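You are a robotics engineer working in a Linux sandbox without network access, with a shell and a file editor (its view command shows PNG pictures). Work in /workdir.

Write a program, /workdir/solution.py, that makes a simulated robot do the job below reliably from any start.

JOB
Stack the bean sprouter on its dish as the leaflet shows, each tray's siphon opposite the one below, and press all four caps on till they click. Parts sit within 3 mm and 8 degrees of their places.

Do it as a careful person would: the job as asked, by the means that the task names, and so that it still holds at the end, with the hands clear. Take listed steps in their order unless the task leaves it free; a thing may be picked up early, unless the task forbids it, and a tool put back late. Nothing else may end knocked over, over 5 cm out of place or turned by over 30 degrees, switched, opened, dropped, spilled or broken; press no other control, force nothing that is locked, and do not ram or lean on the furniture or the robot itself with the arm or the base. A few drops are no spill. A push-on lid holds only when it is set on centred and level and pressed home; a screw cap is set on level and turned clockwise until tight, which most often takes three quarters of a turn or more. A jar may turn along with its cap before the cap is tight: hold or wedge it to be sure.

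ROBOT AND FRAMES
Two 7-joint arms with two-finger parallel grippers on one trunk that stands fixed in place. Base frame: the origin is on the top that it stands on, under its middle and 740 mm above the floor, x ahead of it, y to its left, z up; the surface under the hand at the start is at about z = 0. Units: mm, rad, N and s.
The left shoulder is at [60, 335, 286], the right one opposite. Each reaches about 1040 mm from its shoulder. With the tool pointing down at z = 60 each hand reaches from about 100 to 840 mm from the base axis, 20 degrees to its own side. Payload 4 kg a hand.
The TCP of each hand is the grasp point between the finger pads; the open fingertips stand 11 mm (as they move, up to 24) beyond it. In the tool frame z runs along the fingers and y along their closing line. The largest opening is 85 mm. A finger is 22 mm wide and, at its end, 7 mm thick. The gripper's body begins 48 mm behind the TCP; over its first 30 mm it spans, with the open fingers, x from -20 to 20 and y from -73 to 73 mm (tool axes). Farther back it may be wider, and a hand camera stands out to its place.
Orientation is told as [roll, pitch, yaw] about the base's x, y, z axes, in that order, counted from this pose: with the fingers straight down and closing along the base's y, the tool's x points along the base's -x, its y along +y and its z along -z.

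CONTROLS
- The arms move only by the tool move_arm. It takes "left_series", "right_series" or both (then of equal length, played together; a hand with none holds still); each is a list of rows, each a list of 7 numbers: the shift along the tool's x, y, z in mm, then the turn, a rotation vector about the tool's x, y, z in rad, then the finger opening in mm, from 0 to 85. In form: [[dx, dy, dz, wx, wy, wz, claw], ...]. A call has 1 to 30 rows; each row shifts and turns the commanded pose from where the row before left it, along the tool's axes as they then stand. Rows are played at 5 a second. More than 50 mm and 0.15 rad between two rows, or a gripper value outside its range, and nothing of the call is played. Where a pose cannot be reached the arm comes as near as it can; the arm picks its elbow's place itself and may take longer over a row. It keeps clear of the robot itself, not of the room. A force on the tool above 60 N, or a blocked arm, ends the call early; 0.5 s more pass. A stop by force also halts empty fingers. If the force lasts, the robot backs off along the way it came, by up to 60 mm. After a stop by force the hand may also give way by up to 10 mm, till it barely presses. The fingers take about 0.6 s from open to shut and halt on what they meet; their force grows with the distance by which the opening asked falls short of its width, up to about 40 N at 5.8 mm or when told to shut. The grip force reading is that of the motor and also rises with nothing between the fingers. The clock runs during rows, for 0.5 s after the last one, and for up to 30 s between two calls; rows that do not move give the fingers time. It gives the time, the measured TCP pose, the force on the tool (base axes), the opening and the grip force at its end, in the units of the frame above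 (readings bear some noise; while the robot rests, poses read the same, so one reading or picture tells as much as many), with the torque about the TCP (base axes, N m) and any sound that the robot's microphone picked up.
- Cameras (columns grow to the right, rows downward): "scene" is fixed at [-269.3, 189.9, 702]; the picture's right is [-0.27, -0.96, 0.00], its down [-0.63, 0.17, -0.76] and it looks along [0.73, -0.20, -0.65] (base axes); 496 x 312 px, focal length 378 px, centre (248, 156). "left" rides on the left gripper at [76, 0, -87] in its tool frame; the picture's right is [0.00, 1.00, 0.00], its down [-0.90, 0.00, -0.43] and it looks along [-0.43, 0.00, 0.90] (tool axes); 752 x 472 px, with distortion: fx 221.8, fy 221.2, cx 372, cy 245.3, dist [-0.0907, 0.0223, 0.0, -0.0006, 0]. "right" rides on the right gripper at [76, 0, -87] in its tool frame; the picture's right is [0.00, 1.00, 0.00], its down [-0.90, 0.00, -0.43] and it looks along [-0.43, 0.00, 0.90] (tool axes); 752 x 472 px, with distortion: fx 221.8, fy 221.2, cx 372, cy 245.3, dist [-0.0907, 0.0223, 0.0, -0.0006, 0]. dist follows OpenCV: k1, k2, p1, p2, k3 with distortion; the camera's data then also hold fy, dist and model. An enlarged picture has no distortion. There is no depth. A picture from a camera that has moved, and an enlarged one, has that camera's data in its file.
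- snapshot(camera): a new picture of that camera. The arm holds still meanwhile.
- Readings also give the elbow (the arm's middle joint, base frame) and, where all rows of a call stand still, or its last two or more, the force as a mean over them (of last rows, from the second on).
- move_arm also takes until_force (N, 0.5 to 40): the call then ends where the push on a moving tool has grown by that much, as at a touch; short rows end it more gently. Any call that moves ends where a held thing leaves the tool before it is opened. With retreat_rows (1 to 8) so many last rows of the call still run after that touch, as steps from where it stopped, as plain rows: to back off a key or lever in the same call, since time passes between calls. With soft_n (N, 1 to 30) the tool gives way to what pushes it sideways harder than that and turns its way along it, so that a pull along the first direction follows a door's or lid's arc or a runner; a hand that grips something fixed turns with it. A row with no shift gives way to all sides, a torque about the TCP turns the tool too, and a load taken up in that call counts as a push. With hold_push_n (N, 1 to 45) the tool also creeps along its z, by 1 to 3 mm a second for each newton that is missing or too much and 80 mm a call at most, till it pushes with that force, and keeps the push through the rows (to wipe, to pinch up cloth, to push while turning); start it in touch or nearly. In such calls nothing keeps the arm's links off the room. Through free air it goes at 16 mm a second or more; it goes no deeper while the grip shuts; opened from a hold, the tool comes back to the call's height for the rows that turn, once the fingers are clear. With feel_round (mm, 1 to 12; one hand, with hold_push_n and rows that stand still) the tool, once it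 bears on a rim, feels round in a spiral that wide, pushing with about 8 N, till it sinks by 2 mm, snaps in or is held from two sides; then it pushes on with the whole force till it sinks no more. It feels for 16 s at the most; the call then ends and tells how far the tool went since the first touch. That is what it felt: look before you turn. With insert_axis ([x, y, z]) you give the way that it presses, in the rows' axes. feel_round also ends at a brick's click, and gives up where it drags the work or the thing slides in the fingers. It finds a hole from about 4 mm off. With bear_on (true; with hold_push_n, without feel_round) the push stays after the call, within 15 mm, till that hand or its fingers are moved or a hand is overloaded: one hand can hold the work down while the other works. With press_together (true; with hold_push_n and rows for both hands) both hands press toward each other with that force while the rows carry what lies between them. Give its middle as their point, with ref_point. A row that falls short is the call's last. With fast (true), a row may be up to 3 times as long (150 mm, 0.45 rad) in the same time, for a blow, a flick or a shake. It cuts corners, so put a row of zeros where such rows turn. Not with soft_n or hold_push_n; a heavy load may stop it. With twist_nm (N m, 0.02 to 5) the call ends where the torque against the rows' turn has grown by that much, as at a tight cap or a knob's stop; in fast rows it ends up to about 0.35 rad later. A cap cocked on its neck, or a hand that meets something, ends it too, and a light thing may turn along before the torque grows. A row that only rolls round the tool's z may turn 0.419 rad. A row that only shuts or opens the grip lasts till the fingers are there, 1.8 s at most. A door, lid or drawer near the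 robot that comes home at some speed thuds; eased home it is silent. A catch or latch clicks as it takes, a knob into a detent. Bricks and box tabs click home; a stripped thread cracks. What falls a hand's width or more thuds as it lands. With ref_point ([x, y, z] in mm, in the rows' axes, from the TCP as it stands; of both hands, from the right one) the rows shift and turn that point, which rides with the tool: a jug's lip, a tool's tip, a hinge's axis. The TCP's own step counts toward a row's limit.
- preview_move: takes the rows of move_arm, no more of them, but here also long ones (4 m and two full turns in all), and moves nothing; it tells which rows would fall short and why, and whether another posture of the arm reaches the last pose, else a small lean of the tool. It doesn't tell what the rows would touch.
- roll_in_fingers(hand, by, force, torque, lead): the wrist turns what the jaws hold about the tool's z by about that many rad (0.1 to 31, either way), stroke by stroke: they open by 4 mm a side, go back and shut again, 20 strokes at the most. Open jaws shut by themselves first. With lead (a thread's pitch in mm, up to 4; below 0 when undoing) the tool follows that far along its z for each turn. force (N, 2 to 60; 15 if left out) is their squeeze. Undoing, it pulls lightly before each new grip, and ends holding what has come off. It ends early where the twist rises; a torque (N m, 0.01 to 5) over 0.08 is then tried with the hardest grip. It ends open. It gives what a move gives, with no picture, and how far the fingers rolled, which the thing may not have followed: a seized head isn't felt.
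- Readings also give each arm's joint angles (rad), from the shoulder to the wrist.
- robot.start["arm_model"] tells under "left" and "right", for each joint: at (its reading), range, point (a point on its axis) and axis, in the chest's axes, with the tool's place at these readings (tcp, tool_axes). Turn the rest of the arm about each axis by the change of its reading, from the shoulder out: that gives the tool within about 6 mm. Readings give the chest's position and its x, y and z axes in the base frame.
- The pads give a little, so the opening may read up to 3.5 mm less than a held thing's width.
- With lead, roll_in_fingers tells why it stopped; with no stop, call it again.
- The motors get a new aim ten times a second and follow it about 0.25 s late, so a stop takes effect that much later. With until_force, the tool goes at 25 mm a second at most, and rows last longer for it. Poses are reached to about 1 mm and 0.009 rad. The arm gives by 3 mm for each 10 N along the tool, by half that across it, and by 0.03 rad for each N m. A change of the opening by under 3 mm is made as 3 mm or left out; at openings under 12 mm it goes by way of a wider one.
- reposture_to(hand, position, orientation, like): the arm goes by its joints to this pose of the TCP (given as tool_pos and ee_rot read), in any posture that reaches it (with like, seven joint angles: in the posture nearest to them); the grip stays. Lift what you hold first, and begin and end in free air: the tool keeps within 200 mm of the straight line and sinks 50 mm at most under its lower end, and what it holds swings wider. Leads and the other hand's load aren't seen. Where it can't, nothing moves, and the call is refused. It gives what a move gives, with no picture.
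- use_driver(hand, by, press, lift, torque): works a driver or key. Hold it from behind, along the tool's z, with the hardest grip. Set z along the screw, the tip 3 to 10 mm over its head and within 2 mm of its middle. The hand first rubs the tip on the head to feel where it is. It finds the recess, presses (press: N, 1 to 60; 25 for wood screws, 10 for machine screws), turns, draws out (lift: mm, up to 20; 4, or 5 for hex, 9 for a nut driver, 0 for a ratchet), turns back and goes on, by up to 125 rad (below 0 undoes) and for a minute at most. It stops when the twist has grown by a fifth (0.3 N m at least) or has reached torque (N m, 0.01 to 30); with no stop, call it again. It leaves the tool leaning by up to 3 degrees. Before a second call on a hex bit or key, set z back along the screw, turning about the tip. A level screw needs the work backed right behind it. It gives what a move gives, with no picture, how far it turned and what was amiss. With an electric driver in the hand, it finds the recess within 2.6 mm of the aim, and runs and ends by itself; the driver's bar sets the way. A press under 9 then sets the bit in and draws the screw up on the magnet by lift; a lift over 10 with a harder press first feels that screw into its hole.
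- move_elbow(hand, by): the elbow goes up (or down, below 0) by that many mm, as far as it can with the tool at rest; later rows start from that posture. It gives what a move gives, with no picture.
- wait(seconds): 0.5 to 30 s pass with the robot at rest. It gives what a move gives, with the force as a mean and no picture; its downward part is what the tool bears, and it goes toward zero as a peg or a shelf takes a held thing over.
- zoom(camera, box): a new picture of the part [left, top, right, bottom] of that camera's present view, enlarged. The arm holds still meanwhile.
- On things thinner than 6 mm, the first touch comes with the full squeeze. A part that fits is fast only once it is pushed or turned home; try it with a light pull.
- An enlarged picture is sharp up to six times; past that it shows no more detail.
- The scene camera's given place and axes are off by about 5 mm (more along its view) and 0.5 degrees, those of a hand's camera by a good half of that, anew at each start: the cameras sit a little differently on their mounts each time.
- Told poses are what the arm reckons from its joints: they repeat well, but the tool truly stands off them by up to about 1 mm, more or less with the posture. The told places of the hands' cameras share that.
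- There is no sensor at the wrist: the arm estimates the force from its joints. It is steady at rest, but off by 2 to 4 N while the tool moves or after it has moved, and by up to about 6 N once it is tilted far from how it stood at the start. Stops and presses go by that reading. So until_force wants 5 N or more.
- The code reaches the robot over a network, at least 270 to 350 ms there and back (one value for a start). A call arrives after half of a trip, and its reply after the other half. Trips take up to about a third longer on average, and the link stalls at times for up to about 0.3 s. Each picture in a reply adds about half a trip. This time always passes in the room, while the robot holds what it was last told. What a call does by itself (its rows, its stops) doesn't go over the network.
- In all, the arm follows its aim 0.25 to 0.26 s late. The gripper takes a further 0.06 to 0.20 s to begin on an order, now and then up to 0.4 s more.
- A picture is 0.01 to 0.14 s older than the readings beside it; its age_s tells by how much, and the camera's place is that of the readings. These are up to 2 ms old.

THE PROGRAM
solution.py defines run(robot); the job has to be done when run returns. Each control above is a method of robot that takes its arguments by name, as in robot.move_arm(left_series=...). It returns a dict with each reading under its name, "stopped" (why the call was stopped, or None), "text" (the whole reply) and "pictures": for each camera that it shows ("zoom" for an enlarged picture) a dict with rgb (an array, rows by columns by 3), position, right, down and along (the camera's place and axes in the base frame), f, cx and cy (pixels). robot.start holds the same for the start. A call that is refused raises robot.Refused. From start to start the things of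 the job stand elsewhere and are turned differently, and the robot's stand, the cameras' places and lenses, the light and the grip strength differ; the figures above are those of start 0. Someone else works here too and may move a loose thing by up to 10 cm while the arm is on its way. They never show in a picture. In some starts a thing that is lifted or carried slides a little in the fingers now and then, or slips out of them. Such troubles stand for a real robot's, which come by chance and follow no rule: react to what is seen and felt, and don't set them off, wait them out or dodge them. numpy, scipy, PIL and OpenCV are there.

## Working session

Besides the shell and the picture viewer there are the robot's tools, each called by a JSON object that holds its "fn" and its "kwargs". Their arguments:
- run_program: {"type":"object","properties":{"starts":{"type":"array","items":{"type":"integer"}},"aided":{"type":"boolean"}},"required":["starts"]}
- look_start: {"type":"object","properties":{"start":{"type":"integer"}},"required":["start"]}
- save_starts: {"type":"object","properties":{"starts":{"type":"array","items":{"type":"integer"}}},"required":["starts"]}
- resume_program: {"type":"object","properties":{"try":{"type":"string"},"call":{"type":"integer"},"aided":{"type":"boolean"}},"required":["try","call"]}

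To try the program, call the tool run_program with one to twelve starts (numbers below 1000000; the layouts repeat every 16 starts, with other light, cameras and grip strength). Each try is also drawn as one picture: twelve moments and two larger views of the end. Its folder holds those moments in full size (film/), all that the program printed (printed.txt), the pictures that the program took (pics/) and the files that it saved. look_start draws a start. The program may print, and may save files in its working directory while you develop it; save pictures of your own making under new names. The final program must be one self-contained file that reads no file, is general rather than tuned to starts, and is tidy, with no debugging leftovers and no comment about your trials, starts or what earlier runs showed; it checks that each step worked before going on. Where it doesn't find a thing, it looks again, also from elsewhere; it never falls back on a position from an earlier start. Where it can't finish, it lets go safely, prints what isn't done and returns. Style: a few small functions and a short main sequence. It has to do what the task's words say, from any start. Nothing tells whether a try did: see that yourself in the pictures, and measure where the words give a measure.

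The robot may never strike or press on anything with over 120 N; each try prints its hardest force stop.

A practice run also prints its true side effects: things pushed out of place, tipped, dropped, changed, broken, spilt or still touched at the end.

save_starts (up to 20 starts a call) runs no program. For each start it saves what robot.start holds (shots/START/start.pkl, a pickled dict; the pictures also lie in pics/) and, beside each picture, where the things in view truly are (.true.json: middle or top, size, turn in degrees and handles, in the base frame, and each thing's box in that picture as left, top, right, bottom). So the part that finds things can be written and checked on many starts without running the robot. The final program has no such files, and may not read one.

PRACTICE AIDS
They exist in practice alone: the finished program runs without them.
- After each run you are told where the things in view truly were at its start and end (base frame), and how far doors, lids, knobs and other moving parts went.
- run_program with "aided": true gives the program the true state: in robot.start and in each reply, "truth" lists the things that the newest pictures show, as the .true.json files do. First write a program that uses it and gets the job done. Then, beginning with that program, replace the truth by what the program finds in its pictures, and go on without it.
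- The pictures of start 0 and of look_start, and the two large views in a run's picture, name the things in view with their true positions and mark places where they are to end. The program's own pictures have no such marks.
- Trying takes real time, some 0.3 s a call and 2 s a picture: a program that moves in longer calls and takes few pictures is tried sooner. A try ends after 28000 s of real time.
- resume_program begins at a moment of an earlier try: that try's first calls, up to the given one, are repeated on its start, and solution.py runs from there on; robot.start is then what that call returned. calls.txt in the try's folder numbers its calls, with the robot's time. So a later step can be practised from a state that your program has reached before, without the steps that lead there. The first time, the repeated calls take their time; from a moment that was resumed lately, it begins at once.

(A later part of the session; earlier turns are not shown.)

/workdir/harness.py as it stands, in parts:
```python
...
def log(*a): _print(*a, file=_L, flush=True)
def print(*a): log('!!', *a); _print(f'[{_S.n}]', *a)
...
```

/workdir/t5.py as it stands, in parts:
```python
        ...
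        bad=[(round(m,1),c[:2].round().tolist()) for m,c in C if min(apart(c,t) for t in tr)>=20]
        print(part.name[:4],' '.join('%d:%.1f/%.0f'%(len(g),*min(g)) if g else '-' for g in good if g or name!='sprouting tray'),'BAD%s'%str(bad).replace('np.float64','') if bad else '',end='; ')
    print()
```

{"fn": "run_program", "kwargs": {"starts": [0,1,2,3,4,5,6,7], "aided": true}}

```text
start 0: the program ran to its end; ended at 625 s after 307 calls; force stops 0; side effects: none; picture: runs/013_start0/film.png
truly, at the start (base frame, mm): drip dish middle [511.0, -67.0, 18.0], turned -102.0 degrees; sprouting tray middle [310.0, 173.0, 23.0], turned -155.0 degrees; sprouting tray middle [234.0, -140.0, 23.0], turned 18.0 degrees; sprouting tray middle [743.0, -140.0, 23.0], turned 155.0 degrees; sprouter lid middle [629.0, 161.0, 19.0], turned 144.0 degrees; siphon cap middle [142.0, 93.0, 11.0], turned 18.0 degrees; siphon cap middle [127.0, 10.0, 11.0], turned -93.0 degrees; siphon cap middle [931.0, -61.0, 11.0], turned 0.0 degrees; vent cap middle [907.0, -197.0, 9.0], turned -25.0 degrees; leaflet middle [478.0, -324.0, 133.0], turned 180.0 degrees
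truly, at the end (base frame, mm): drip dish middle [514.0, -64.0, 18.0], turned -104.0 degrees; sprouting tray middle [514.0, -64.0, 52.0], turned 167.0 degrees; sprouting tray middle [514.0, -66.0, 90.0], turned -15.0 degrees; sprouting tray middle [514.0, -66.0, 128.0], turned 165.0 degrees; sprouter lid middle [514.0, -66.0, 162.0], turned 99.0 degrees; vent cap middle [514.0, -66.0, 180.0], turned -10.0 degrees
[67] Trouble: the fingers missed the siphon cap.
[306] The sprouter is stacked and all four caps have clicked.

start 1: the program ran to its end; ended at 707 s after 352 calls; force stops 0; side effects: none; picture: runs/013_start1/film.png
truly, at the start (base frame, mm): drip dish middle [481.0, 45.0, 18.0], turned 166.0 degrees; sprouting tray middle [725.0, -84.0, 23.0], turned -69.0 degrees; sprouting tray middle [765.0, 224.0, 23.0], turned -87.0 degrees; sprouting tray middle [76.0, 155.0, 23.0], turned -76.0 degrees; sprouter lid middle [238.0, -131.0, 19.0], turned -6.0 degrees; siphon cap middle [873.0, -150.0, 11.0], turned -86.0 degrees; siphon cap middle [886.0, 76.0, 11.0], turned -83.0 degrees; siphon cap middle [320.0, 60.0, 11.0], turned 37.0 degrees; vent cap middle [84.0, -185.0, 9.0], turned 12.0 degrees; leaflet middle [414.0, 301.0, 133.0], turned 0.0 degrees
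truly, at the end (base frame, mm): drip dish middle [482.0, 45.0, 18.0], turned 167.0 degrees; sprouting tray middle [482.0, 45.0, 52.0], turned -61.0 degrees; sprouting tray middle [484.0, 45.0, 90.0], turned 120.0 degrees; sprouting tray middle [483.0, 45.0, 128.0], turned -61.0 degrees; sprouter lid middle [483.0, 46.0, 162.0], turned 38.0 degrees; vent cap middle [483.0, 46.0, 180.0], turned 34.0 degrees
[46] Trouble: the fingers met something on the way to the green tray.
[243] Trouble: the siphon cap did not go over its spigot.
[314] Trouble: the vent cap slipped out of the fingers.
[351] The sprouter is stacked and all four caps have clicked.

start 2: the program ran to its end; ended at 593 s after 299 calls; force stops 0; side effects: none; picture: runs/013_start2/film.png
truly, at the start (base frame, mm): drip dish middle [497.0, 65.0, 18.0], turned 72.0 degrees; sprouting tray middle [194.0, 88.0, 23.0], turned 89.0 degrees; sprouting tray middle [200.0, -150.0, 23.0], turned 4.0 degrees; sprouting tray middle [729.0, -128.0, 23.0], turned 170.0 degrees; sprouter lid middle [728.0, 186.0, 19.0], turned 148.0 degrees; siphon cap middle [404.0, -160.0, 11.0], turned 4.0 degrees; siphon cap middle [446.0, -148.0, 11.0], turned 80.0 degrees; siphon cap middle [771.0, 45.0, 11.0], turned -65.0 degrees; vent cap middle [854.0, -80.0, 9.0], turned 122.0 degrees; leaflet middle [478.0, -335.0, 133.0], turned -180.0 degrees
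truly, at the end (base frame, mm): drip dish middle [497.0, 65.0, 18.0], turned 72.0 degrees; sprouting tray middle [497.0, 66.0, 52.0], turned 63.0 degrees; sprouting tray middle [497.0, 65.0, 90.0], turned -115.0 degrees; sprouting tray middle [497.0, 66.0, 128.0], turned 62.0 degrees; sprouter lid middle [498.0, 67.0, 162.0], turned 133.0 degrees; vent cap middle [498.0, 67.0, 180.0], turned 155.0 degrees
[63] Trouble: the fingers missed the siphon cap.
[297] The sprouter is stacked and all four caps have clicked.

start 3: the program ran to its end; ended at 535 s after 273 calls; force stops 0; side effects: none; picture: runs/013_start3/film.png
truly, at the start (base frame, mm): drip dish middle [204.0, 150.0, 18.0], turned -177.0 degrees; sprouting tray middle [187.0, -48.0, 23.0], turned -64.0 degrees; sprouting tray middle [417.0, -329.0, 23.0], turned -105.0 degrees; sprouting tray middle [500.0, 462.0, 23.0], turned 101.0 degrees; sprouter lid middle [257.0, 359.0, 19.0], turned -94.0 degrees; siphon cap middle [312.0, 40.0, 11.0], turned -92.0 degrees; siphon cap middle [236.0, -226.0, 11.0], turned -141.0 degrees; siphon cap middle [240.0, 539.0, 11.0], turned 171.0 degrees; vent cap middle [320.0, 516.0, 9.0], turned -170.0 degrees; leaflet middle [551.0, 88.0, 133.0], turned -80.0 degrees
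truly, at the end (base frame, mm): drip dish middle [204.0, 151.0, 18.0], turned -177.0 degrees; sprouting tray middle [204.0, 151.0, 52.0], turned -44.0 degrees; sprouting tray middle [205.0, 151.0, 90.0], turned 136.0 degrees; sprouting tray middle [204.0, 149.0, 128.0], turned -45.0 degrees; sprouter lid middle [204.0, 148.0, 162.0], turned 164.0 degrees; vent cap middle [204.0, 148.0, 180.0], turned 115.0 degrees
[271] The sprouter is stacked and all four caps have clicked.

start 4: the program ran to its end; ended at 510 s after 263 calls; force stops 0; side effects: none; picture: runs/013_start4/film.png
truly, at the start (base frame, mm): drip dish middle [349.0, 95.0, 18.0], turned -105.0 degrees; sprouting tray middle [260.0, -230.0, 23.0], turned -145.0 degrees; sprouting tray middle [578.0, -296.0, 23.0], turned 79.0 degrees; sprouting tray middle [532.0, 368.0, 23.0], turned -22.0 degrees; sprouter lid middle [320.0, 289.0, 19.0], turned -94.0 degrees; siphon cap middle [237.0, -375.0, 11.0], turned -39.0 degrees; siphon cap middle [413.0, -127.0, 11.0], turned -121.0 degrees; siphon cap middle [313.0, 508.0, 11.0], turned 117.0 degrees; vent cap middle [222.0, 406.0, 9.0], turned -169.0 degrees; leaflet middle [643.0, 31.0, 133.0], turned -94.0 degrees
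truly, at the end (base frame, mm): drip dish middle [349.0, 95.0, 18.0], turned -105.0 degrees; sprouting tray middle [351.0, 96.0, 52.0], turned -105.0 degrees; sprouting tray middle [352.0, 96.0, 90.0], turned 74.0 degrees; sprouting tray middle [353.0, 96.0, 128.0], turned -105.0 degrees; sprouter lid middle [354.0, 96.0, 162.0], turned -124.0 degrees; siphon cap middle [341.0, 53.0, 127.0], turned -24.0 degrees; vent cap middle [354.0, 96.0, 180.0], turned 175.0 degrees
[261] The sprouter is stacked and all four caps have clicked.

start 5: the program ran to its end; ended at 495 s after 255 calls; force stops 0; side effects: none; picture: runs/013_start5/film.png
truly, at the start (base frame, mm): drip dish middle [228.0, 90.0, 18.0], turned -85.0 degrees; sprouting tray middle [141.0, -153.0, 23.0], turned -142.0 degrees; sprouting tray middle [447.0, -198.0, 23.0], turned -90.0 degrees; sprouting tray middle [499.0, 402.0, 23.0], turned -89.0 degrees; sprouter lid middle [207.0, 279.0, 19.0], turned -86.0 degrees; siphon cap middle [217.0, -342.0, 11.0], turned 164.0 degrees; siphon cap middle [352.0, -408.0, 11.0], turned 80.0 degrees; siphon cap middle [438.0, 193.0, 11.0], turned 97.0 degrees; vent cap middle [252.0, 413.0, 9.0], turned 120.0 degrees; leaflet middle [679.0, 25.0, 133.0], turned -89.0 degrees
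truly, at the end (base frame, mm): drip dish middle [228.0, 90.0, 18.0], turned -85.0 degrees; sprouting tray middle [228.0, 89.0, 52.0], turned -90.0 degrees; sprouting tray middle [228.0, 90.0, 90.0], turned 90.0 degrees; sprouting tray middle [229.0, 91.0, 128.0], turned -94.0 degrees; sprouter lid middle [230.0, 92.0, 162.0], turned -110.0 degrees; vent cap middle [230.0, 92.0, 180.0], turned 104.0 degrees
[253] The sprouter is stacked and all four caps have clicked.

start 6: the program ran to its end; ended at 680 s after 336 calls; force stops 0; side effects: none; picture: runs/013_start6/film.png
truly, at the start (base frame, mm): drip dish middle [186.0, -87.0, 18.0], turned 62.0 degrees; sprouting tray middle [238.0, -295.0, 23.0], turned -85.0 degrees; sprouting tray middle [581.0, -454.0, 23.0], turned 79.0 degrees; sprouting tray middle [471.0, 271.0, 23.0], turned -49.0 degrees; sprouter lid middle [273.0, 159.0, 19.0], turned -93.0 degrees; siphon cap middle [303.0, -489.0, 11.0], turned 15.0 degrees; siphon cap middle [359.0, -171.0, 11.0], turned -123.0 degrees; siphon cap middle [106.0, 72.0, 11.0], turned 21.0 degrees; vent cap middle [288.0, 351.0, 9.0], turned -1.0 degrees; leaflet middle [576.0, -130.0, 133.0], turned -93.0 degrees
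truly, at the end (base frame, mm): drip dish middle [186.0, -87.0, 18.0], turned 62.0 degrees; sprouting tray middle [185.0, -87.0, 52.0], turned -106.0 degrees; sprouting tray middle [186.0, -88.0, 90.0], turned 74.0 degrees; sprouting tray middle [186.0, -88.0, 128.0], turned -107.0 degrees; sprouter lid middle [186.0, -87.0, 162.0], turned -123.0 degrees; vent cap middle [186.0, -87.0, 180.0], turned -32.0 degrees
[118] Trouble: the yellow tray slipped out of the fingers.
[334] The sprouter is stacked and all four caps have clicked.

start 7: the program ran to its end; ended at 912 s after 409 calls; force stops 0; side effects: none; picture: runs/013_start7/film.png
truly, at the start (base frame, mm): drip dish middle [451.0, -57.0, 18.0], turned 93.0 degrees; sprouting tray middle [260.0, 237.0, 23.0], turned 64.0 degrees; sprouting tray middle [232.0, -87.0, 23.0], turned -162.0 degrees; sprouting tray middle [863.0, -217.0, 23.0], turned -162.0 degrees; sprouter lid middle [655.0, 147.0, 19.0], turned -174.0 degrees; siphon cap middle [-20.0, 107.0, 11.0], turned 161.0 degrees; siphon cap middle [102.0, 31.0, 11.0], turned -55.0 degrees; siphon cap middle [950.0, 74.0, 11.0], turned -122.0 degrees; vent cap middle [674.0, -32.0, 9.0], turned 113.0 degrees; leaflet middle [460.0, -323.0, 133.0], turned 178.0 degrees
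truly, at the end (base frame, mm): drip dish middle [453.0, -59.0, 18.0], turned 90.0 degrees; sprouting tray middle [452.0, -58.0, 52.0], turned 19.0 degrees; sprouting tray middle [453.0, -57.0, 90.0], turned -161.0 degrees; sprouting tray middle [452.0, -58.0, 128.0], turned 19.0 degrees; sprouter lid middle [452.0, -57.0, 162.0], turned 141.0 degrees; vent cap middle [452.0, -57.0, 180.0], turned 110.0 degrees
[64] Trouble: the fingers missed the siphon cap.
[102] Trouble: the siphon cap did not go over its spigot.
[170] Trouble: the yellow tray does not sit right.
[341] Trouble: the lid slipped out of the fingers.
[408] The sprouter is stacked and all four caps have clicked.
```

```bash
cd /workdir; mkdir -p keep; cp core.py keep/v1.py; cat > lg.py <<'E'
"""lg.py run from to : compact log between call numbers"""
import sys,re
f=sys.argv[1];f=f if f.endswith('.txt') else f'runs/{f}/log.txt'
rs=list(zip(map(int,sys.argv[2::2]),map(int,sys.argv[3::2])));n=0
for l in open(f):
    m=re.match(r'\s+(\d+) ',l)
    if m: n=int(m.group(1))
    if not any(a<=n<=b for a,b in rs): continue
    if re.search(r'(snapshot (left|right)|zoom (left|right) \[[^]]*\]) *$',l): continue
    l=re.sub(r'j35 \[[^]]*\] ','',l);l=re.sub(r'stopped in row (\d+) \(\w+ hand\): the force on the tool changed.*?as the tool got',r'STOP\1',l)
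    l=l.replace("{'until_force': 8.0}",'U').replace("; the commanded pose is now the measured one",'').replace('np.float64','').replace('array','')
    l=re.sub(r'stopped in row (\d+) \(\w+ hand\)',r'row\1',l);l=re.sub(r' +',' ',l).replace(', ',' ')
    print(l.rstrip()[:260])
E
for a in "013_start0 56 68" "013_start2 55 64" "013_start7 56 65" "013_start1 39 47"; do echo "== $a"; python3 lg.py $a; done
```

```text
== 013_start0 56 68
 fit green tray from [511.32 -66.99 29.81] to [511.25 -66.28 29.44] axis [ 0.09 -0.05] share 1.00
 find_siphon (([467.6  -54.81 53.52]) (165.3) (45.13))
> take siphon cap[132.35 11.23 0. ]
 58 t129 repo r [318.9 28.7 137.0] [ 0.01 -0. -2.44] F [-2.9 -0.5 -0.2] g 84.8 0.1
 59 t131 repo r [132.5 11.8 116.7] [ 0. 0. -2.1] F [0.3 -0.5 -0.9] g 84.8 0.1
 fit siphon cap from [126.12 9.35 0. ] to [126.49 9.24 0. ] axis [-0. 0.] share 1.00
 62 t134 repo r [126.5 9.1 116.0] [ 0. 0. -2.36] F [-1.7 -0.9 0.2] g 84.8 0.0
 fit siphon cap from [126.49 9.24 0. ] to [126.48 9. 0. ] axis [-0. -0.] share 1.00
 65 t136 move r [126.5 9.5 85.9] [ 0. -0. -2.35] F [-1.4 -0.6 0.6] g 35.9 0.1 cap [103 22 11] y0 t0
 66 t140 move r [126.9 9.4 31.3] [ 0. -0. -2.35] F [-0.4 -0.5 0.1] g 35.9 0.0 U cap [77 35 11] y0 t0
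 67 t141 move r [126.9 9.6 31.6] [-0. 0.01 -2.36] F [-2.2 0.1 -1.7] g 0.0 32.4
!! Trouble: the fingers missed the siphon cap.
> free_hands
 68 t143 move r [126.9 9.5 31.5] [-0. 0.01 -2.36] F [-2.2 0.0 -1.9] g 12.0 0.1
== 013_start2 55 64
 55 t120 move r [498.0 64.5 159.9] [-0. -0.01 2.9 ] F [0.6 1.2 -1.3] g 85.1 0.0
 fit green tray from [496.51 66.56 30.03] to [496.66 66. 29.39] axis [0.27 0.22] share 0.93
 find_siphon (([517.14 106.35 53.13]) (63.1) (45.25))
> take siphon cap[ 446.97 -146.66 0. ]
 58 t124 repo r [447.0 -146.8 116.1] [ 0. 0. -3.14] F [-0.1 1.0 -1.9] g 84.8 0.0
 fit siphon cap from [ 446.97 -146.66 0. ] to [ 445.36 -146.91 -0. ] axis [0. 0.] share 1.00
 61 t127 move r [445.1 -146.5 85.6] [0. 0. 3.14] F [-0.2 0.2 -0.2] g 36.0 0.1
 62 t130 move r [445.9 -147.0 30.7] [0. 0. 3.14] F [-0.3 -1.2 -0.8] g 36.0 0.1 U cap [477 -70 11] y0 t0
 63 t132 move r [446.0 -147.0 30.9] [0. 0. 3.14] F [-0.4 -1.1 -0.8] g 0.0 35.1
!! Trouble: the fingers missed the siphon cap.
> free_hands
 64 t134 move r [446.0 -147.0 30.9] [0. 0. 3.14] F [-0.4 -1.1 -0.7] g 12.1 0.1
== 013_start7 56 65
 fit green tray from [452.54 -59.08 29.52] to [452.27 -58.93 29.52] axis [0.29 0.11] share 0.98
 find_siphon (([494.43 -43.67 53.28]) (19.9) (44.84))
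> take siphon cap[101.28 33.14 0. ]
 58 t130 repo r [279.3 34.8 137.9] [ 0.01 -0.01 -2.66] F [-0.3 0.3 -0.4] g 85.1 0.0
 59 t132 repo r [100.7 33.3 116.1] [ 0. 0. -2.36] F [-1.1 -0.6 -0.7] g 85.1 0.0
 fit siphon cap from [101.28 33.14 0. ] to [102.21 30.83 0. ] axis [-0. 0.] share 1.00
 62 t135 move r [102.3 30.2 85.9] [ 0. 0. -2.36] F [-1.2 0.8 -0.9] g 35.6 0.1
 63 t139 move r [102.3 31.0 30.9] [ 0. 0. -2.36] F [0.6 0.2 0.7] g 35.6 0.0 U cap [94 92 11] y0 t0
 64 t140 move r [102.3 30.9 30.9] [ 0. 0. -2.36] F [0.4 0.2 0.8] g 0.0 33.8
!! Trouble: the fingers missed the siphon cap.
> free_hands
 65 t142 move r [102.3 30.9 30.9] [ 0. 0. -2.36] F [0.8 0.0 0.9] g 12.0 0.1
== 013_start1 39 47
 39 t94 repo r [715.7 -81.1 131.5] [0. 0. 2.62] F [-1.1 0.8 0.9] g 85.2 0.1
 fit green tray from [725.16 -82.24 0. ] to [724.88 -82.25 -0.01] axis [ 0.16 -0.05] share 0.90
 find_siphon (([ 741.24 -124.33 23.91]) (-68.8) (45.15))
 42 t100 repo r [705.5 -89.4 131.4] [ 0. 0.21 -2.78] F [0.1 0.4 0.2] g 85.2 0.0
 fit green tray from [724.88 -82.25 -0. ] to [724.32 -82.31 0.17] axis [0.39 0.27] share 0.92
 find_siphon (([ 741.01 -124.24 24.26]) (-68.3) (45.13))
 45 t104 move r [710.5 -87.2 101.6] [-0. 0.21 -2.79] F [-1.6 0.3 0.5] g 37.6 0.1
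 46 t107 move r [723.6 -82.7 64.9] [ 0.01 0.23 -2.78] F [-0.2 0.0 -0.1] g 37.6 0.5 U STOP14 tray [697 -149 23] y-69 t0
!! Trouble: the fingers met something on the way to the green tray.
> free_hands
 47 t109 move r [722.9 -83.3 63.4] [ 0.01 0.23 -2.78] F [-0.7 0.3 -0.4] g 49.6 0.1 tray [697 -150 23] y-69 t0
```

```bash
cd /workdir; for a in "013_start1 234 244 308 316" "013_start6 108 119" "013_start7 95 103 158 170 333 342"; do echo "== $a"; python3 lg.py $a; done
```

```text
== 013_start1 234 244 308 316
 234 t491 move r [712.5 -164.7 100.6] [ 0. 0. -2.88] F [-1.4 0.7 -1.5] g 17.6 45.1 cap [713 -166 81] y0 t0
> press_on right
> line_up right
 235 t492 repo r [712.5 -165.2 160.0] [ 0. -0. -2.89] F [0.2 -0.1 -0.7] g 17.6 44.1 cap [713 -166 140] y0 t0
 236 t496 repo r [504.4 6.6 196.3] [ 0. 0. -1.34] F [0.1 0.1 -0.4] g 17.6 45.2 cap [504 6 171] y0 t0
 237 snapshot right cap [505 6 171] y0 t0
 fit blue tray from [482.34 45.89 105.3 ] to [482.24 46.7 105.12] axis [0. 0.] share 0.82
 find_siphon (([504.65 7.5  129.12]) (-60.2) (45.16))
 fit siphon cap from [504.59 7.29 166.1 ] to [503.9 9.83 165.14] axis [-0.09 -0.11] share 0.52
> lower right [505.2 4.33 147.17]
 240 t500 move r [504.7 4.2 169.3] [ 0. 0. -1.34] F [0.2 0.6 0.0] g 17.6 44.8 U cap [505 4 144] y0 t0
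 241 t502 move r [505.6 4.3 165.7] [-0.01 -0. -1.34] F [-0.1 0.5 0.2] g 17.6 44.6 U STOP6 cap [505 4 141] y0 t0
 short by 18.5
 242 t508 move r [504.0 7.5 153.2] [-0. -0.01 -1.34] F [-0.7 -0.2 2.5] g 17.6 44.9 {'hold_push_n': 12 'feel_round': 4} row3: it sank and bears again or is held from two sides tray [483 46 90] y120 t0 | tray [482 46 128] y-61 t0 | cap [504 7 128] y0 t0 | cap [4
 243 t510 move r [505.3 3.8 196.3] [-0. -0.01 -1.34] F [0.8 0.0 -1.0] g 17.6 45.2 cap [505 3 171] y0 t0
!! Trouble: the siphon cap did not go over its spigot.
> free_hands
> set_down right
 244 t512 repo r [505.1 3.7 210.0] [-0. -0.01 -1.34] F [1.1 0.6 -0.5] g 17.6 44.8 cap [505 3 185] y0 t0
 308 t630 repo l [86.0 -184.0 113.4] [0. 0. 2.36] F [0.8 -0.9 -0.1] g 85.2 0.0
 fit vent cap from [ 85.85 -184.25 0. ] to [ 84.02 -186.08 -0. ] axis [ 0. -0.] share 0.97
 311 t632 move l [84.2 -186.0 84.3] [-0. 0. 2.36] F [0.3 1.5 -0.7] g 50.4 0.1
 312 t636 move l [84.3 -185.9 28.7] [0.01 0. 2.36] F [0.9 -0.7 -0.7] g 50.4 0.2 U
 313 t637 move l [84.3 -185.8 28.6] [0.01 0. 2.36] F [0.9 -0.8 -0.5] g 32.0 44.8 cap [84 -186 9] y0 t0
 314 t640 move l [84.2 -185.7 98.6] [0.01 0. 2.36] F [1.0 0.4 -1.5] g 0.0 33.4 row7: the held thing left the tool cap [100 -198 16] y0 t34
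!! Trouble: the vent cap slipped out of the fingers.
> free_hands
 315 t641 move l [84.2 -185.6 98.3] [0.01 0. 2.36] F [1.0 0.4 -1.4] g 12.0 0.1 cap [115 -193 9] y0 t0
 316 t643 move l [84.3 -185.1 148.7] [0.01 0. 2.36] F [1.2 -0.3 -1.7] g 12.0 0.0
== 013_start6 108 119
 108 t223 repo r [557.0 -378.5 465.0] [-0.15 0.36 2.6 ] F [-0.7 0.7 0.0] g 84.8 0.1
 109 t225 repo r [580.6 -450.2 259.2] [-0. -0. 2.09] F [0.4 0.6 1.2] g 84.8 0.0
 110 t227 repo r [581.1 -450.2 130.8] [-0. -0. 2.09] F [0.1 0.0 -0.4] g 85.2 0.0
 fit yellow tray from [ 580.85 -450.93 0. ] to [ 580.45 -453.61 0.48] axis [ 0.07 -0.31] share 1.00
 find_siphon (([ 588.86 -409.76 24.7 ]) (79.1) (44.65))
 113 t230 move r [579.7 -454.0 101.5] [0. 0. 2.09] F [0.2 1.9 0.3] g 38.0 0.0
 114 t233 move r [581.2 -453.2 47.0] [0. 0. 2.09] F [0.0 1.7 1.2] g 38.0 0.0 U
 115 t235 move r [581.3 -453.2 46.9] [0.01 0. 2.09] F [0.0 1.5 1.8] g 20.0 41.7
 116 t237 move r [581.6 -453.0 116.8] [0. 0. 2.09] F [-0.4 0.5 -2.0] g 20.0 41.7 tray [582 -453 92] y79 t0
> stack_on right
> line_up right
 117 t240 repo r [581.6 -452.7 320.2] [0. 0. 2.09] F [-0.3 0.8 -2.4] g 20.0 41.7 tray [582 -453 296] y79 t0
 118 t242 repo r [533.8 -408.0 330.7] [-0. 0.01 1.96] F [0.4 -0.2 0.1] g 0.0 31.2 stopped (right hand): the held thing left the tool thud tray [537 -414 23] y78 t0
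!! Trouble: the yellow tray slipped out of the fingers.
> free_hands
 119 t244 move r [533.6 -408.0 329.4] [-0. 0. 1.96] F [0.6 -0.2 0.6] g 12.0 0.1 tray [537 -413 23] y78 t0
== 013_start7 95 103 158 170 333 342
 95 t209 repo r [493.9 -42.8 119.0] [-0. -0.01 3.14] F [-1.1 -0.2 0.0] g 17.9 41.8 cap [494 -43 100] y0 t0
 97 zoom right [276 181 508 378] cap [494 -43 101] y0 t0
 fit green tray from [452.54 -58.22 29.1 ] to [452.33 -58.9 29.78] axis [-0. 0.] share 0.72
 find_siphon (([494.55 -43.41 53.78]) (20.1) (44.97))
 fit siphon cap from [494.33 -43.13 89.3 ] to [494.43 -42.57 90.74] axis [-0.01 0. ] share 0.75
> lower right [494.02 -43.64 68.06]
 99 t213 move r [494.1 -43.0 90.3] [-0. -0.01 3.14] F [-1.4 0.0 0.7] g 17.9 42.2 U cap [495 -43 71] y0 t0
 100 t216 move r [494.3 -44.3 71.2] [-0. -0.01 3.14] F [-1.3 1.1 1.8] g 17.9 41.9 U STOP13 cap [495 -44 52] y0 t0
 short by 3.1
 101 t234 move r [494.5 -43.9 71.1] [-0.01 -0. 3.13] F [1.2 1.5 7.0] g 17.9 41.3 {'hold_push_n': 12 'feel_round': 4} dish [455 -58 18] y0 t0 | tray [453 -58 52] y19 t0
 102 t236 move r [491.3 -45.4 112.3] [ 0. -0.01 -3.14] F [0.5 0.8 -1.8] g 17.9 42.0 dish [453 -59 18] y0 t0 | tray [451 -59 52] y18 t0 | cap [492 -45 93] y0 t0
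!! Trouble: the siphon cap did not go over its spigot.
> free_hands
> set_down right
 103 t238 repo r [491.4 -44.7 160.3] [ 0. -0.01 -3.14] F [-0.2 1.0 -0.2] g 17.9 41.8 cap [491 -45 141] y0 t0
 158 t355 move l [231.7 -88.0 116.5] [-0. 0. 2.62] F [-0.4 1.5 -1.8] g 19.6 41.9 tray [232 -88 92] y-157 t0
> stack_on left
> line_up left
 159 t357 repo l [302.4 -143.7 214.1] [-0. 0. 2.64] F [-0.3 2.6 -2.2] g 19.6 41.0 tray [302 -143 190] y-156 t0
 161 zoom left [124 11 321 219] tray [302 -144 190] y-156 t0
 fit green tray from [450.65 -58.98 29.1 ] to [451.38 -58.83 29.34] axis [0. 0.] share 0.82
 find_siphon None
 162 t361 repo l [452.2 -58.2 162.5] [-0. 0. 2.64] F [-0.8 1.0 -1.6] g 19.6 42.2 tray [452 -58 139] y-156 t0
 163 zoom left [196 105 547 403] tray [452 -59 139] y-156 t0
 fit yellow tray from [452.14 -57.77 116.3 ] to [451.56 -58.38 117.03] axis [ 0.5 -0.34] share 0.69
> lower left [452.32 -57.78 112.67]
 164 t363 move l [452.0 -57.9 135.4] [-0.01 0.01 2.64] F [-1.3 1.6 -2.3] g 19.6 41.8 U tray [452 -58 111] y-156 t0
 165 t367 move l [453.0 -58.5 113.5] [0. 0.01 2.65] F [-3.2 2.4 4.7] g 19.6 42.1 U tray [453 -58 90] y-155 t0
 short by 0.8
 166 t369 move l [453.0 -58.4 113.5] [0. 0.01 2.65] F [-2.0 1.6 -0.5] g 31.6 0.1
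 167 t371 move l [452.0 -58.0 160.2] [0. 0.01 2.65] F [-1.9 1.3 -0.5] g 31.6 0.0
 168 t372 move l [451.3 -57.0 195.4] [0. 0.02 2.65] F [-0.1 1.7 -0.8] g 85.1 0.0
 fit yellow tray from [452.68 -58.95 68.03] to [452.64 -58.25 67.49] axis [ 0.16 -0.15] share 1.00
 find_siphon (([411.55 -76.46 91.55]) (-156.1) (44.94))
!! Trouble: the yellow tray does not sit right.
> free_hands
> survey
 333 t760 move l [493.6 -42.9 215.7] [-0. 0. 3.05] F [-0.7 1.0 -1.3] g 0.0 33.6
 334 t762 move l [493.6 -42.4 250.4] [-0. 0. 3.05] F [-1.3 1.4 -1.6] g 84.8 0.1
> take lid[653.47 148.66 0. ]
 335 t764 repo l [653.6 148.9 123.6] [ 0. 0. -2.88] F [-1.1 1.0 0.5] g 84.8 0.1
 fit lid from [653.47 148.66 0. ] to [655.13 147.29 0.38] axis [ 0.54 -0.1 ] share 1.00
 338 t767 move l [655.2 147.0 92.5] [-0.01 0. -2.88] F [-1.0 1.6 -0.5] g 45.9 0.0
 339 t770 move l [655.0 147.4 38.1] [ 0. -0. -2.88] F [-0.8 1.2 0.8] g 45.9 0.0 U
 340 t772 move l [655.2 147.3 38.6] [ 0. 0. -2.88] F [-0.6 1.2 0.6] g 27.7 42.1
 341 t774 move l [655.4 147.2 78.9] [ 0. 0. -2.88] F [-0.5 1.3 -0.4] g 0.0 31.8 row5: the held thing left the tool lid [655 146 19] y0 t0
!! Trouble: the lid slipped out of the fingers.
> free_hands
 342 t775 move l [655.4 147.3 78.8] [ 0. 0. -2.88] F [-0.6 1.6 -0.8] g 12.0 0.1
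```

```bash
cd /workdir && ls && cat src/a_head.py src/b_vision.py
```

```text
build.py
core.py
dev.py
devbase.py
ed.py
harness.py
keep
kin.py
leaf.py
lg.py
mkres.py
mock.py
mont.py
offl.py
pics
runs
shots
showfit.py
solution.py
src
start0
t1.py
t10.py
t2.py
t3.py
t4.py
t5.py
t6.py
t7.py
t8.py
t9.py
tools_truth.py
vis.py
x007.pkl
"""Assemble the bean sprouter: dish, three trays with siphon caps, lid and vent cap.

Lengths are in mm and angles in rad, in the robot's base frame unless told otherwise.
A pose is a 4 x 4 matrix.
"""
from collections import namedtuple

import cv2
import numpy as np
from numpy.linalg import inv, norm
from scipy.ndimage import gaussian_filter1d
from scipy.optimize import least_squares
from scipy.spatial.transform import Rotation

UP = np.array([0.0, 0.0, 1.0])
ALL_ROUND = np.radians(np.arange(0, 360, 15))

# A part's outline is a cylinder of `radius` from `low` to `high` above its foot; `top` is its
# whole height. The fingers close on `width`, with their tips `tips` above its foot.
Part = namedtuple("Part", "name colour radius low high top width tips")
DISH = Part("dish", "white", 79.0, 4.5, 35.7, 36.0, None, None)
GREEN, YELLOW, BLUE = TRAYS = [Part(f"{colour} tray", colour, 73.0, 6.6, 44.8, 45.0, 20.0, 22.0)
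                               for colour in ("green", "yellow", "blue")]
LID = Part("lid", "white", 73.0, 7.0, 10.3, 38.0, 28.0, 14.0)
SIPHON_CAP = Part("siphon cap", "red", 8.9, 0.4, 19.6, 21.0, 18.0, 6.5)
VENT_CAP = Part("vent cap", "green", 16.0, 0.4, 16.8, 18.0, 32.0, 4.5)
CAPS = [SIPHON_CAP, VENT_CAP]
LEAFLET_ORDER = [GREEN, SIPHON_CAP, YELLOW, SIPHON_CAP, BLUE, SIPHON_CAP, LID, VENT_CAP]

SKIRT = 6.9            # how deep a tray or the lid nests in the part below
TRAY_FLOOR = 10.7      # where a siphon cap's foot ends up, above the tray's foot
SIPHON_OUT = 45.0      # the siphon's distance from the tray's axis
SIPHON_TOP = 24.0      # the height of the edge of its head
LID_SHOULDER = 28.0    # where the vent cap's foot ends up, above the lid's foot

# The leaflet leans back from its front edge; its coloured drawings, as (across, height).
LEAFLET_HALF, LEAFLET_TOP, LEAFLET_DEPTH, LEAFLET_LEAN = 212.0, 267.0, 195.0, 0.535
LEAFLET_SPOTS = {
    "green": [(-50, 200), (45, 178), (15, 172), (-155, 42), (-27, 15), (126, 37), (-114, 74)],
    "yellow": [(150, 205), (-150, 92), (-120, 128), (-27, 27)],
    "blue": [(-50, 128), (52, 95), (25, 138), (-27, 42)],
    "red": [(50, 198), (50, 121), (-152, 121), (90, 231), (90, 154), (-112, 154)],
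    "white": [(u, z) for u in (-190, -88, 112, 192) for z in (25, 105, 185)] + [(45, 30), (90, 255)],
}


class Trouble(Exception):
    """A step did not work out as it should."""


# ---------------------------------------------------------------- geometry

def turn(vector):
    return cv2.Rodrigues(np.asarray(vector, float))[0]


def heading(angle):
    """Level unit vectors at these angles."""
    return np.stack([np.cos(angle), np.sin(angle), np.zeros_like(angle)], -1)


def bearing(vector):
    return np.arctan2(vector[1], vector[0])


def wrap(angle):
    return (angle + np.pi) % (2 * np.pi) - np.pi


def apart(a, b):
    """Level distance."""
    return norm((a - b)[..., :2], axis=-1)


def lean_to(axis):
    """The shortest turn that takes the vertical to `axis`."""
    normal = np.cross(UP, axis)
    return turn(normal / (norm(normal) + 1e-12) * np.arccos(np.clip(axis[2], -1, 1)))


def frame(origin, axes=np.eye(3)):
    pose = np.eye(4)
    pose[:3, :3], pose[:3, 3] = axes, origin
    return pose


def carried(pose, points):
    """Points given in the pose's own frame, in the frame that the pose is given in."""
    return points @ pose[:3, :3].T + pose[:3, 3]


def raised(pose, height):
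    return frame(UP * height) @ pose


def backed(pose, distance):
    """A tool pose drawn back along the fingers."""
    return pose @ frame(-UP * distance)


# ---------------------------------------------------------------- seeing

class View:
    """A picture with its camera; `mount` corrects the camera's told place and axes."""

    def __init__(self, picture, mount=np.zeros(6)):
        self.picture = picture
        told = np.array([picture["right"], picture["down"], picture["along"]], float)
        self.origin = picture["position"] + mount[:3] @ told
        self.axes = turn(mount[3:] / 100) @ told
        self.focal = np.array([picture["f"], picture.get("fy", picture["f"])])
        self.centre = np.array([picture["cx"], picture["cy"]])
        self.dist = picture.get("dist", np.zeros(5))
        self.size = np.array(picture["rgb"].shape[1::-1])

    def distort(self, xy):
        k1, k2, p1, p2, k3 = self.dist
        r2 = (xy ** 2).sum(-1, keepdims=True)
        return xy * (1 + r2 * (k1 + r2 * (k2 + r2 * k3)) + 2 * (xy @ [p2, p1])[..., None]) + r2 * [p2, p1]

    def project(self, points):
        local = (points - self.origin) @ self.axes.T
        xy = np.clip(local[..., :2] / np.maximum(local[..., 2:], 1e-3), -4, 4)
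        return self.distort(xy) * self.focal + self.centre

    def rays(self, pixels):
        seen = xy = (pixels - self.centre) / self.focal
        for _ in range(12 if np.any(self.dist) else 0):
            xy = xy + 0.7 * (seen - self.distort(xy))
        return xy @ self.axes[:2] + self.axes[2]

    def sample(self, image, points):
        """The image's values at a 2-d array of points; nan outside of the picture."""
        pixels = self.project(points).astype(np.float32)
        return cv2.remap(image, pixels[..., 0], pixels[..., 1], cv2.INTER_LINEAR, borderValue=np.nan)

    def amount(self, colour):
        """How much of that colour each pixel holds, from 0 to 255."""
        r, g, b = cv2.split(self.picture["rgb"].astype(np.float32))
        return np.maximum(0, {"red": r - np.maximum(g, b), "green": g - np.maximum(r, b),
                              "blue": np.minimum(b - r, 2 * (b - g)), "yellow": np.minimum(r, g) - b,
                              "white": np.minimum(np.minimum(r, g), b)}[colour])

    def purity(self, colour):
        """The same from 0 to 1, and for a true colour whatever the light."""
        light = 255 if colour == "white" else self.picture["rgb"].max(2).astype(np.float32) + 15
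        return self.amount(colour) / light


def meet(origin, rays, point, normal=UP):
    """Where the rays meet the plane through `point`."""
    return origin + rays * (((point - origin) @ normal) / (rays @ normal))[:, None]


def outlines(view, colour):
    """The rays round each patch of that colour, at several thresholds."""
    purity = view.purity(colour)
    levels = {"white": np.arange(0.34, 0.97, 0.04), "red": (0.3, 0.4, 0.5)}.get(colour, (0.14, 0.22, 0.3))
    for level in levels:
        contours, tree = cv2.findContours((purity > level).astype(np.uint8), cv2.RETR_CCOMP,
                                          cv2.CHAIN_APPROX_NONE)
        for index, contour in enumerate(contours):
            if tree[0, index, 3] < 0 and len(contour) >= (60 if colour == "white" else 8):
                rays = view.rays(cv2.convexHull(contour)[:, 0].astype(float))
                if rays[:, 2].max() < -0.3:
                    yield rays


def spot(view, part, level=0.0):
    """(misfit, foot) of all that has the part's outline, if it stands at that level."""
    around = heading(np.linspace(0, 2 * np.pi, 24, endpoint=False))
    design = np.c_[around[:, :2], np.ones(24)]
    solve, found = np.linalg.pinv(design), []
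    for rays in outlines(view, part.colour):
        extent = np.minimum(*[(meet(view.origin, rays, UP * (level + z)) @ around.T).max(0)
                              for z in (part.low, part.high)])
        x, y, radius = circle = solve @ extent
        foot = np.array([x, y, level])
        pixel = norm(foot - view.origin) / view.focal[0]
        error = np.hypot(np.std(design @ circle - extent) * 2, radius + 0.4 * pixel - part.radius)
        misfit = error / (1.3 + 0.5 * pixel + 0.025 * part.radius)
        if misfit < 1.5:
            found.append((misfit, foot))
    found.sort(key=lambda entry: entry[0])
    return [entry for index, entry in enumerate(found)
            if all(apart(entry[1], other) > part.radius for _, other in found[:index])]


def trace(view, image, part, foot, axis, reach):
    """Pixels of the part's true edge near its expected outline, and their heights on the part."""
    outward = heading(np.linspace(0, 2 * np.pi, 120, endpoint=False)) @ lean_to(axis).T
    facing = outward @ (view.origin - foot) > part.radius
    heights = np.where(facing, part.low, part.high)
    radii = part.radius + np.linspace(-reach, reach, 61)
    points = (foot + heights[:, None] * axis)[:, None] + outward[:, None] * radii[None, :, None]
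    fall = np.nan_to_num(-gaussian_filter1d(view.sample(image, points), 10.5 / reach, order=1) * 30 / reach)
    rows, peak = np.arange(120), fall[:, 1:-1].argmax(1) + 1
    before, best, after = (fall[rows, peak + k] for k in (-1, 0, 1))
    offset = np.clip((before - after) / (2 * (before - 2 * best + after) - 1e-9), -1, 1) * reach / 30
    sharp = (best > max(4, 0.25 * np.percentile(best, 75))) & (best >= np.maximum(before, after))
    return view.project(points[rows, peak] + outward * offset[:, None])[sharp], heights[sharp]


def edge_errors(view, part, foot, axis, pixels, heights):
    """How far the traced edge lies outside of the part's outline."""
    rays = view.rays(pixels)
    centres = foot + heights[:, None] * axis
    return norm(meet(view.origin, rays, centres, axis) - centres, axis=1) - part.radius


def fit(view, part, foot, axis=UP, rise=0.01, lean=0.0001, reach=7.0):
    """The part's foot and axis from its edge, and the share of the outline that bears them out.

    `rise` and `lean` tell by about how much its height and its axis may differ from those given.
    """
    image, frame = view.amount(part.colour), lean_to(axis)

    def pose(x):
        tilted = frame @ turn([x[3] / 100, x[4] / 100, 0]) @ UP
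        return foot + frame @ x[:3] + (axis - tilted) * part.high, tilted

    weights = 0.2 / np.array([20, 20, rise, lean * 100, lean * 100])
    x, errors = np.zeros(5), np.zeros(0)
    for span in (reach, reach / 2, 2.0, 1.5):
        edge = trace(view, image, part, *pose(x), span)
        if len(edge[0]) < 20:
            return foot, axis, 0.0

        def residuals(x):
            errors = edge_errors(view, part, *pose(x), *edge)
            scale = span / 7
            return np.r_[scale * np.sign(errors) * np.sqrt(np.log1p((errors / scale) ** 2)), weights * x]

        x = least_squares(residuals, x).x
        errors = edge_errors(view, part, *pose(x), *edge)
    return *pose(x), (np.abs(errors) < 0.5).sum() / 120


def fit_mount(pictures, part, foot):
    """The camera's mount from several pictures of one part's rim, and the error that remains."""
    edges = []
    for picture in pictures:
        view = View(picture)
        seen = fit(view, part, foot, rise=4.0, lean=0.02, reach=12.0)[:2]
        pixels, heights = trace(view, view.amount(part.colour), part, *seen, 1.5)
        edges.append((pixels[heights == part.high], heights[heights == part.high]))
    if min(len(heights) for _, heights in edges) < 25:
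        return np.zeros(6), np.inf

    def errors(x):
        return [edge_errors(View(picture, x[:6]), part, foot + [*x[6:], 0], UP, *edge)
                for picture, edge in zip(pictures, edges)]

    x = least_squares(lambda x: np.concatenate([*errors(x), 0.05 * x[:6]]), np.zeros(8),
                      loss="soft_l1", f_scale=0.2).x
    return x[:6], max(np.median(np.abs(each)) for each in errors(x))


def find_siphon(view, tray, foot, axis):
    """The head of the tray's siphon, a bright disc amid a floor without beans; None if not seen."""
    image = np.log(view.amount(tray.colour) + 10)
    frame = lean_to(axis)
    ring = heading(np.linspace(0, 2 * np.pi, 48, endpoint=False)) @ frame.T

    def scores(places):
        centres = foot + (places + SIPHON_TOP * UP) @ frame.T
        inside, outside, floor = (view.sample(image, centres[:, None] + r * ring) for r in (3.4, 4.5, 11.0))
        disc = np.sqrt(np.clip(inside - outside, 0, 0.5)).mean(1)
        return np.nan_to_num(disc), np.nan_to_num(np.abs(np.diff(floor)).mean(1), nan=1.0)

    places = SIPHON_OUT * heading(np.radians(np.arange(0, 360, 0.5)))
    disc, beans = scores(places)
    best = np.argmax(disc - 3 * beans)
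    if disc[best] - 3 * beans[best] < 0.2:
        return None
    near = places[best] + np.mgrid[-1.5:1.6:0.1, -1.5:1.6:0.1, :1].reshape(3, -1).T
    weights = np.exp(60 * scores(near)[0].astype(float))
    return foot + frame @ (weights @ near / weights.sum() + SIPHON_TOP * UP)


def find_leaflet(views):
    """The middle of the leaflet's front edge, the way it leans back, and how well it matched."""
    cell = 10.0
    grid = np.stack(np.meshgrid(np.arange(-100, 1200, cell), np.arange(-750, 750, cell), [0.0],
                                indexing="ij"), -1)[:, :, 0]
    layers = []
    for colour, spots in LEAFLET_SPOTS.items():
        dull, full = (0.45, 0.75) if colour == "white" else (0.08, 0.25)
        images = [np.where(view.picture["rgb"].max(2) < 60, np.nan,
                           np.clip((view.purity(colour) - dull) / (full - dull), 0, 1)).astype(np.float32)
                  for view in views]
        for across, height in spots:
            seen = np.array([view.sample(image, grid + UP * height) for view, image in zip(views, images)])
            layer = np.nansum(seen, 0) / (np.isfinite(seen).sum(0) + 0.5)
            layers.append((across, height, np.pad(layer * (0.4 if colour == "white" else 1), 30)))
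    best = (0.0, None, None)
    for angle in np.radians(np.arange(0, 360, 2.0)):
        score = np.zeros(grid.shape[:2])
        for across, height, layer in layers:
            place = heading(angle) * height * LEAFLET_LEAN + heading(angle - np.pi / 2) * across
            i, j = np.round(place[:2] / cell).astype(int) + 30
            score += layer[i:i + score.shape[0], j:j + score.shape[1]]
        if score.max() > best[0]:
            best = score.max(), grid[np.unravel_index(score.argmax(), score.shape)], angle
    return best[1], best[2], best[0] / len(layers)
```

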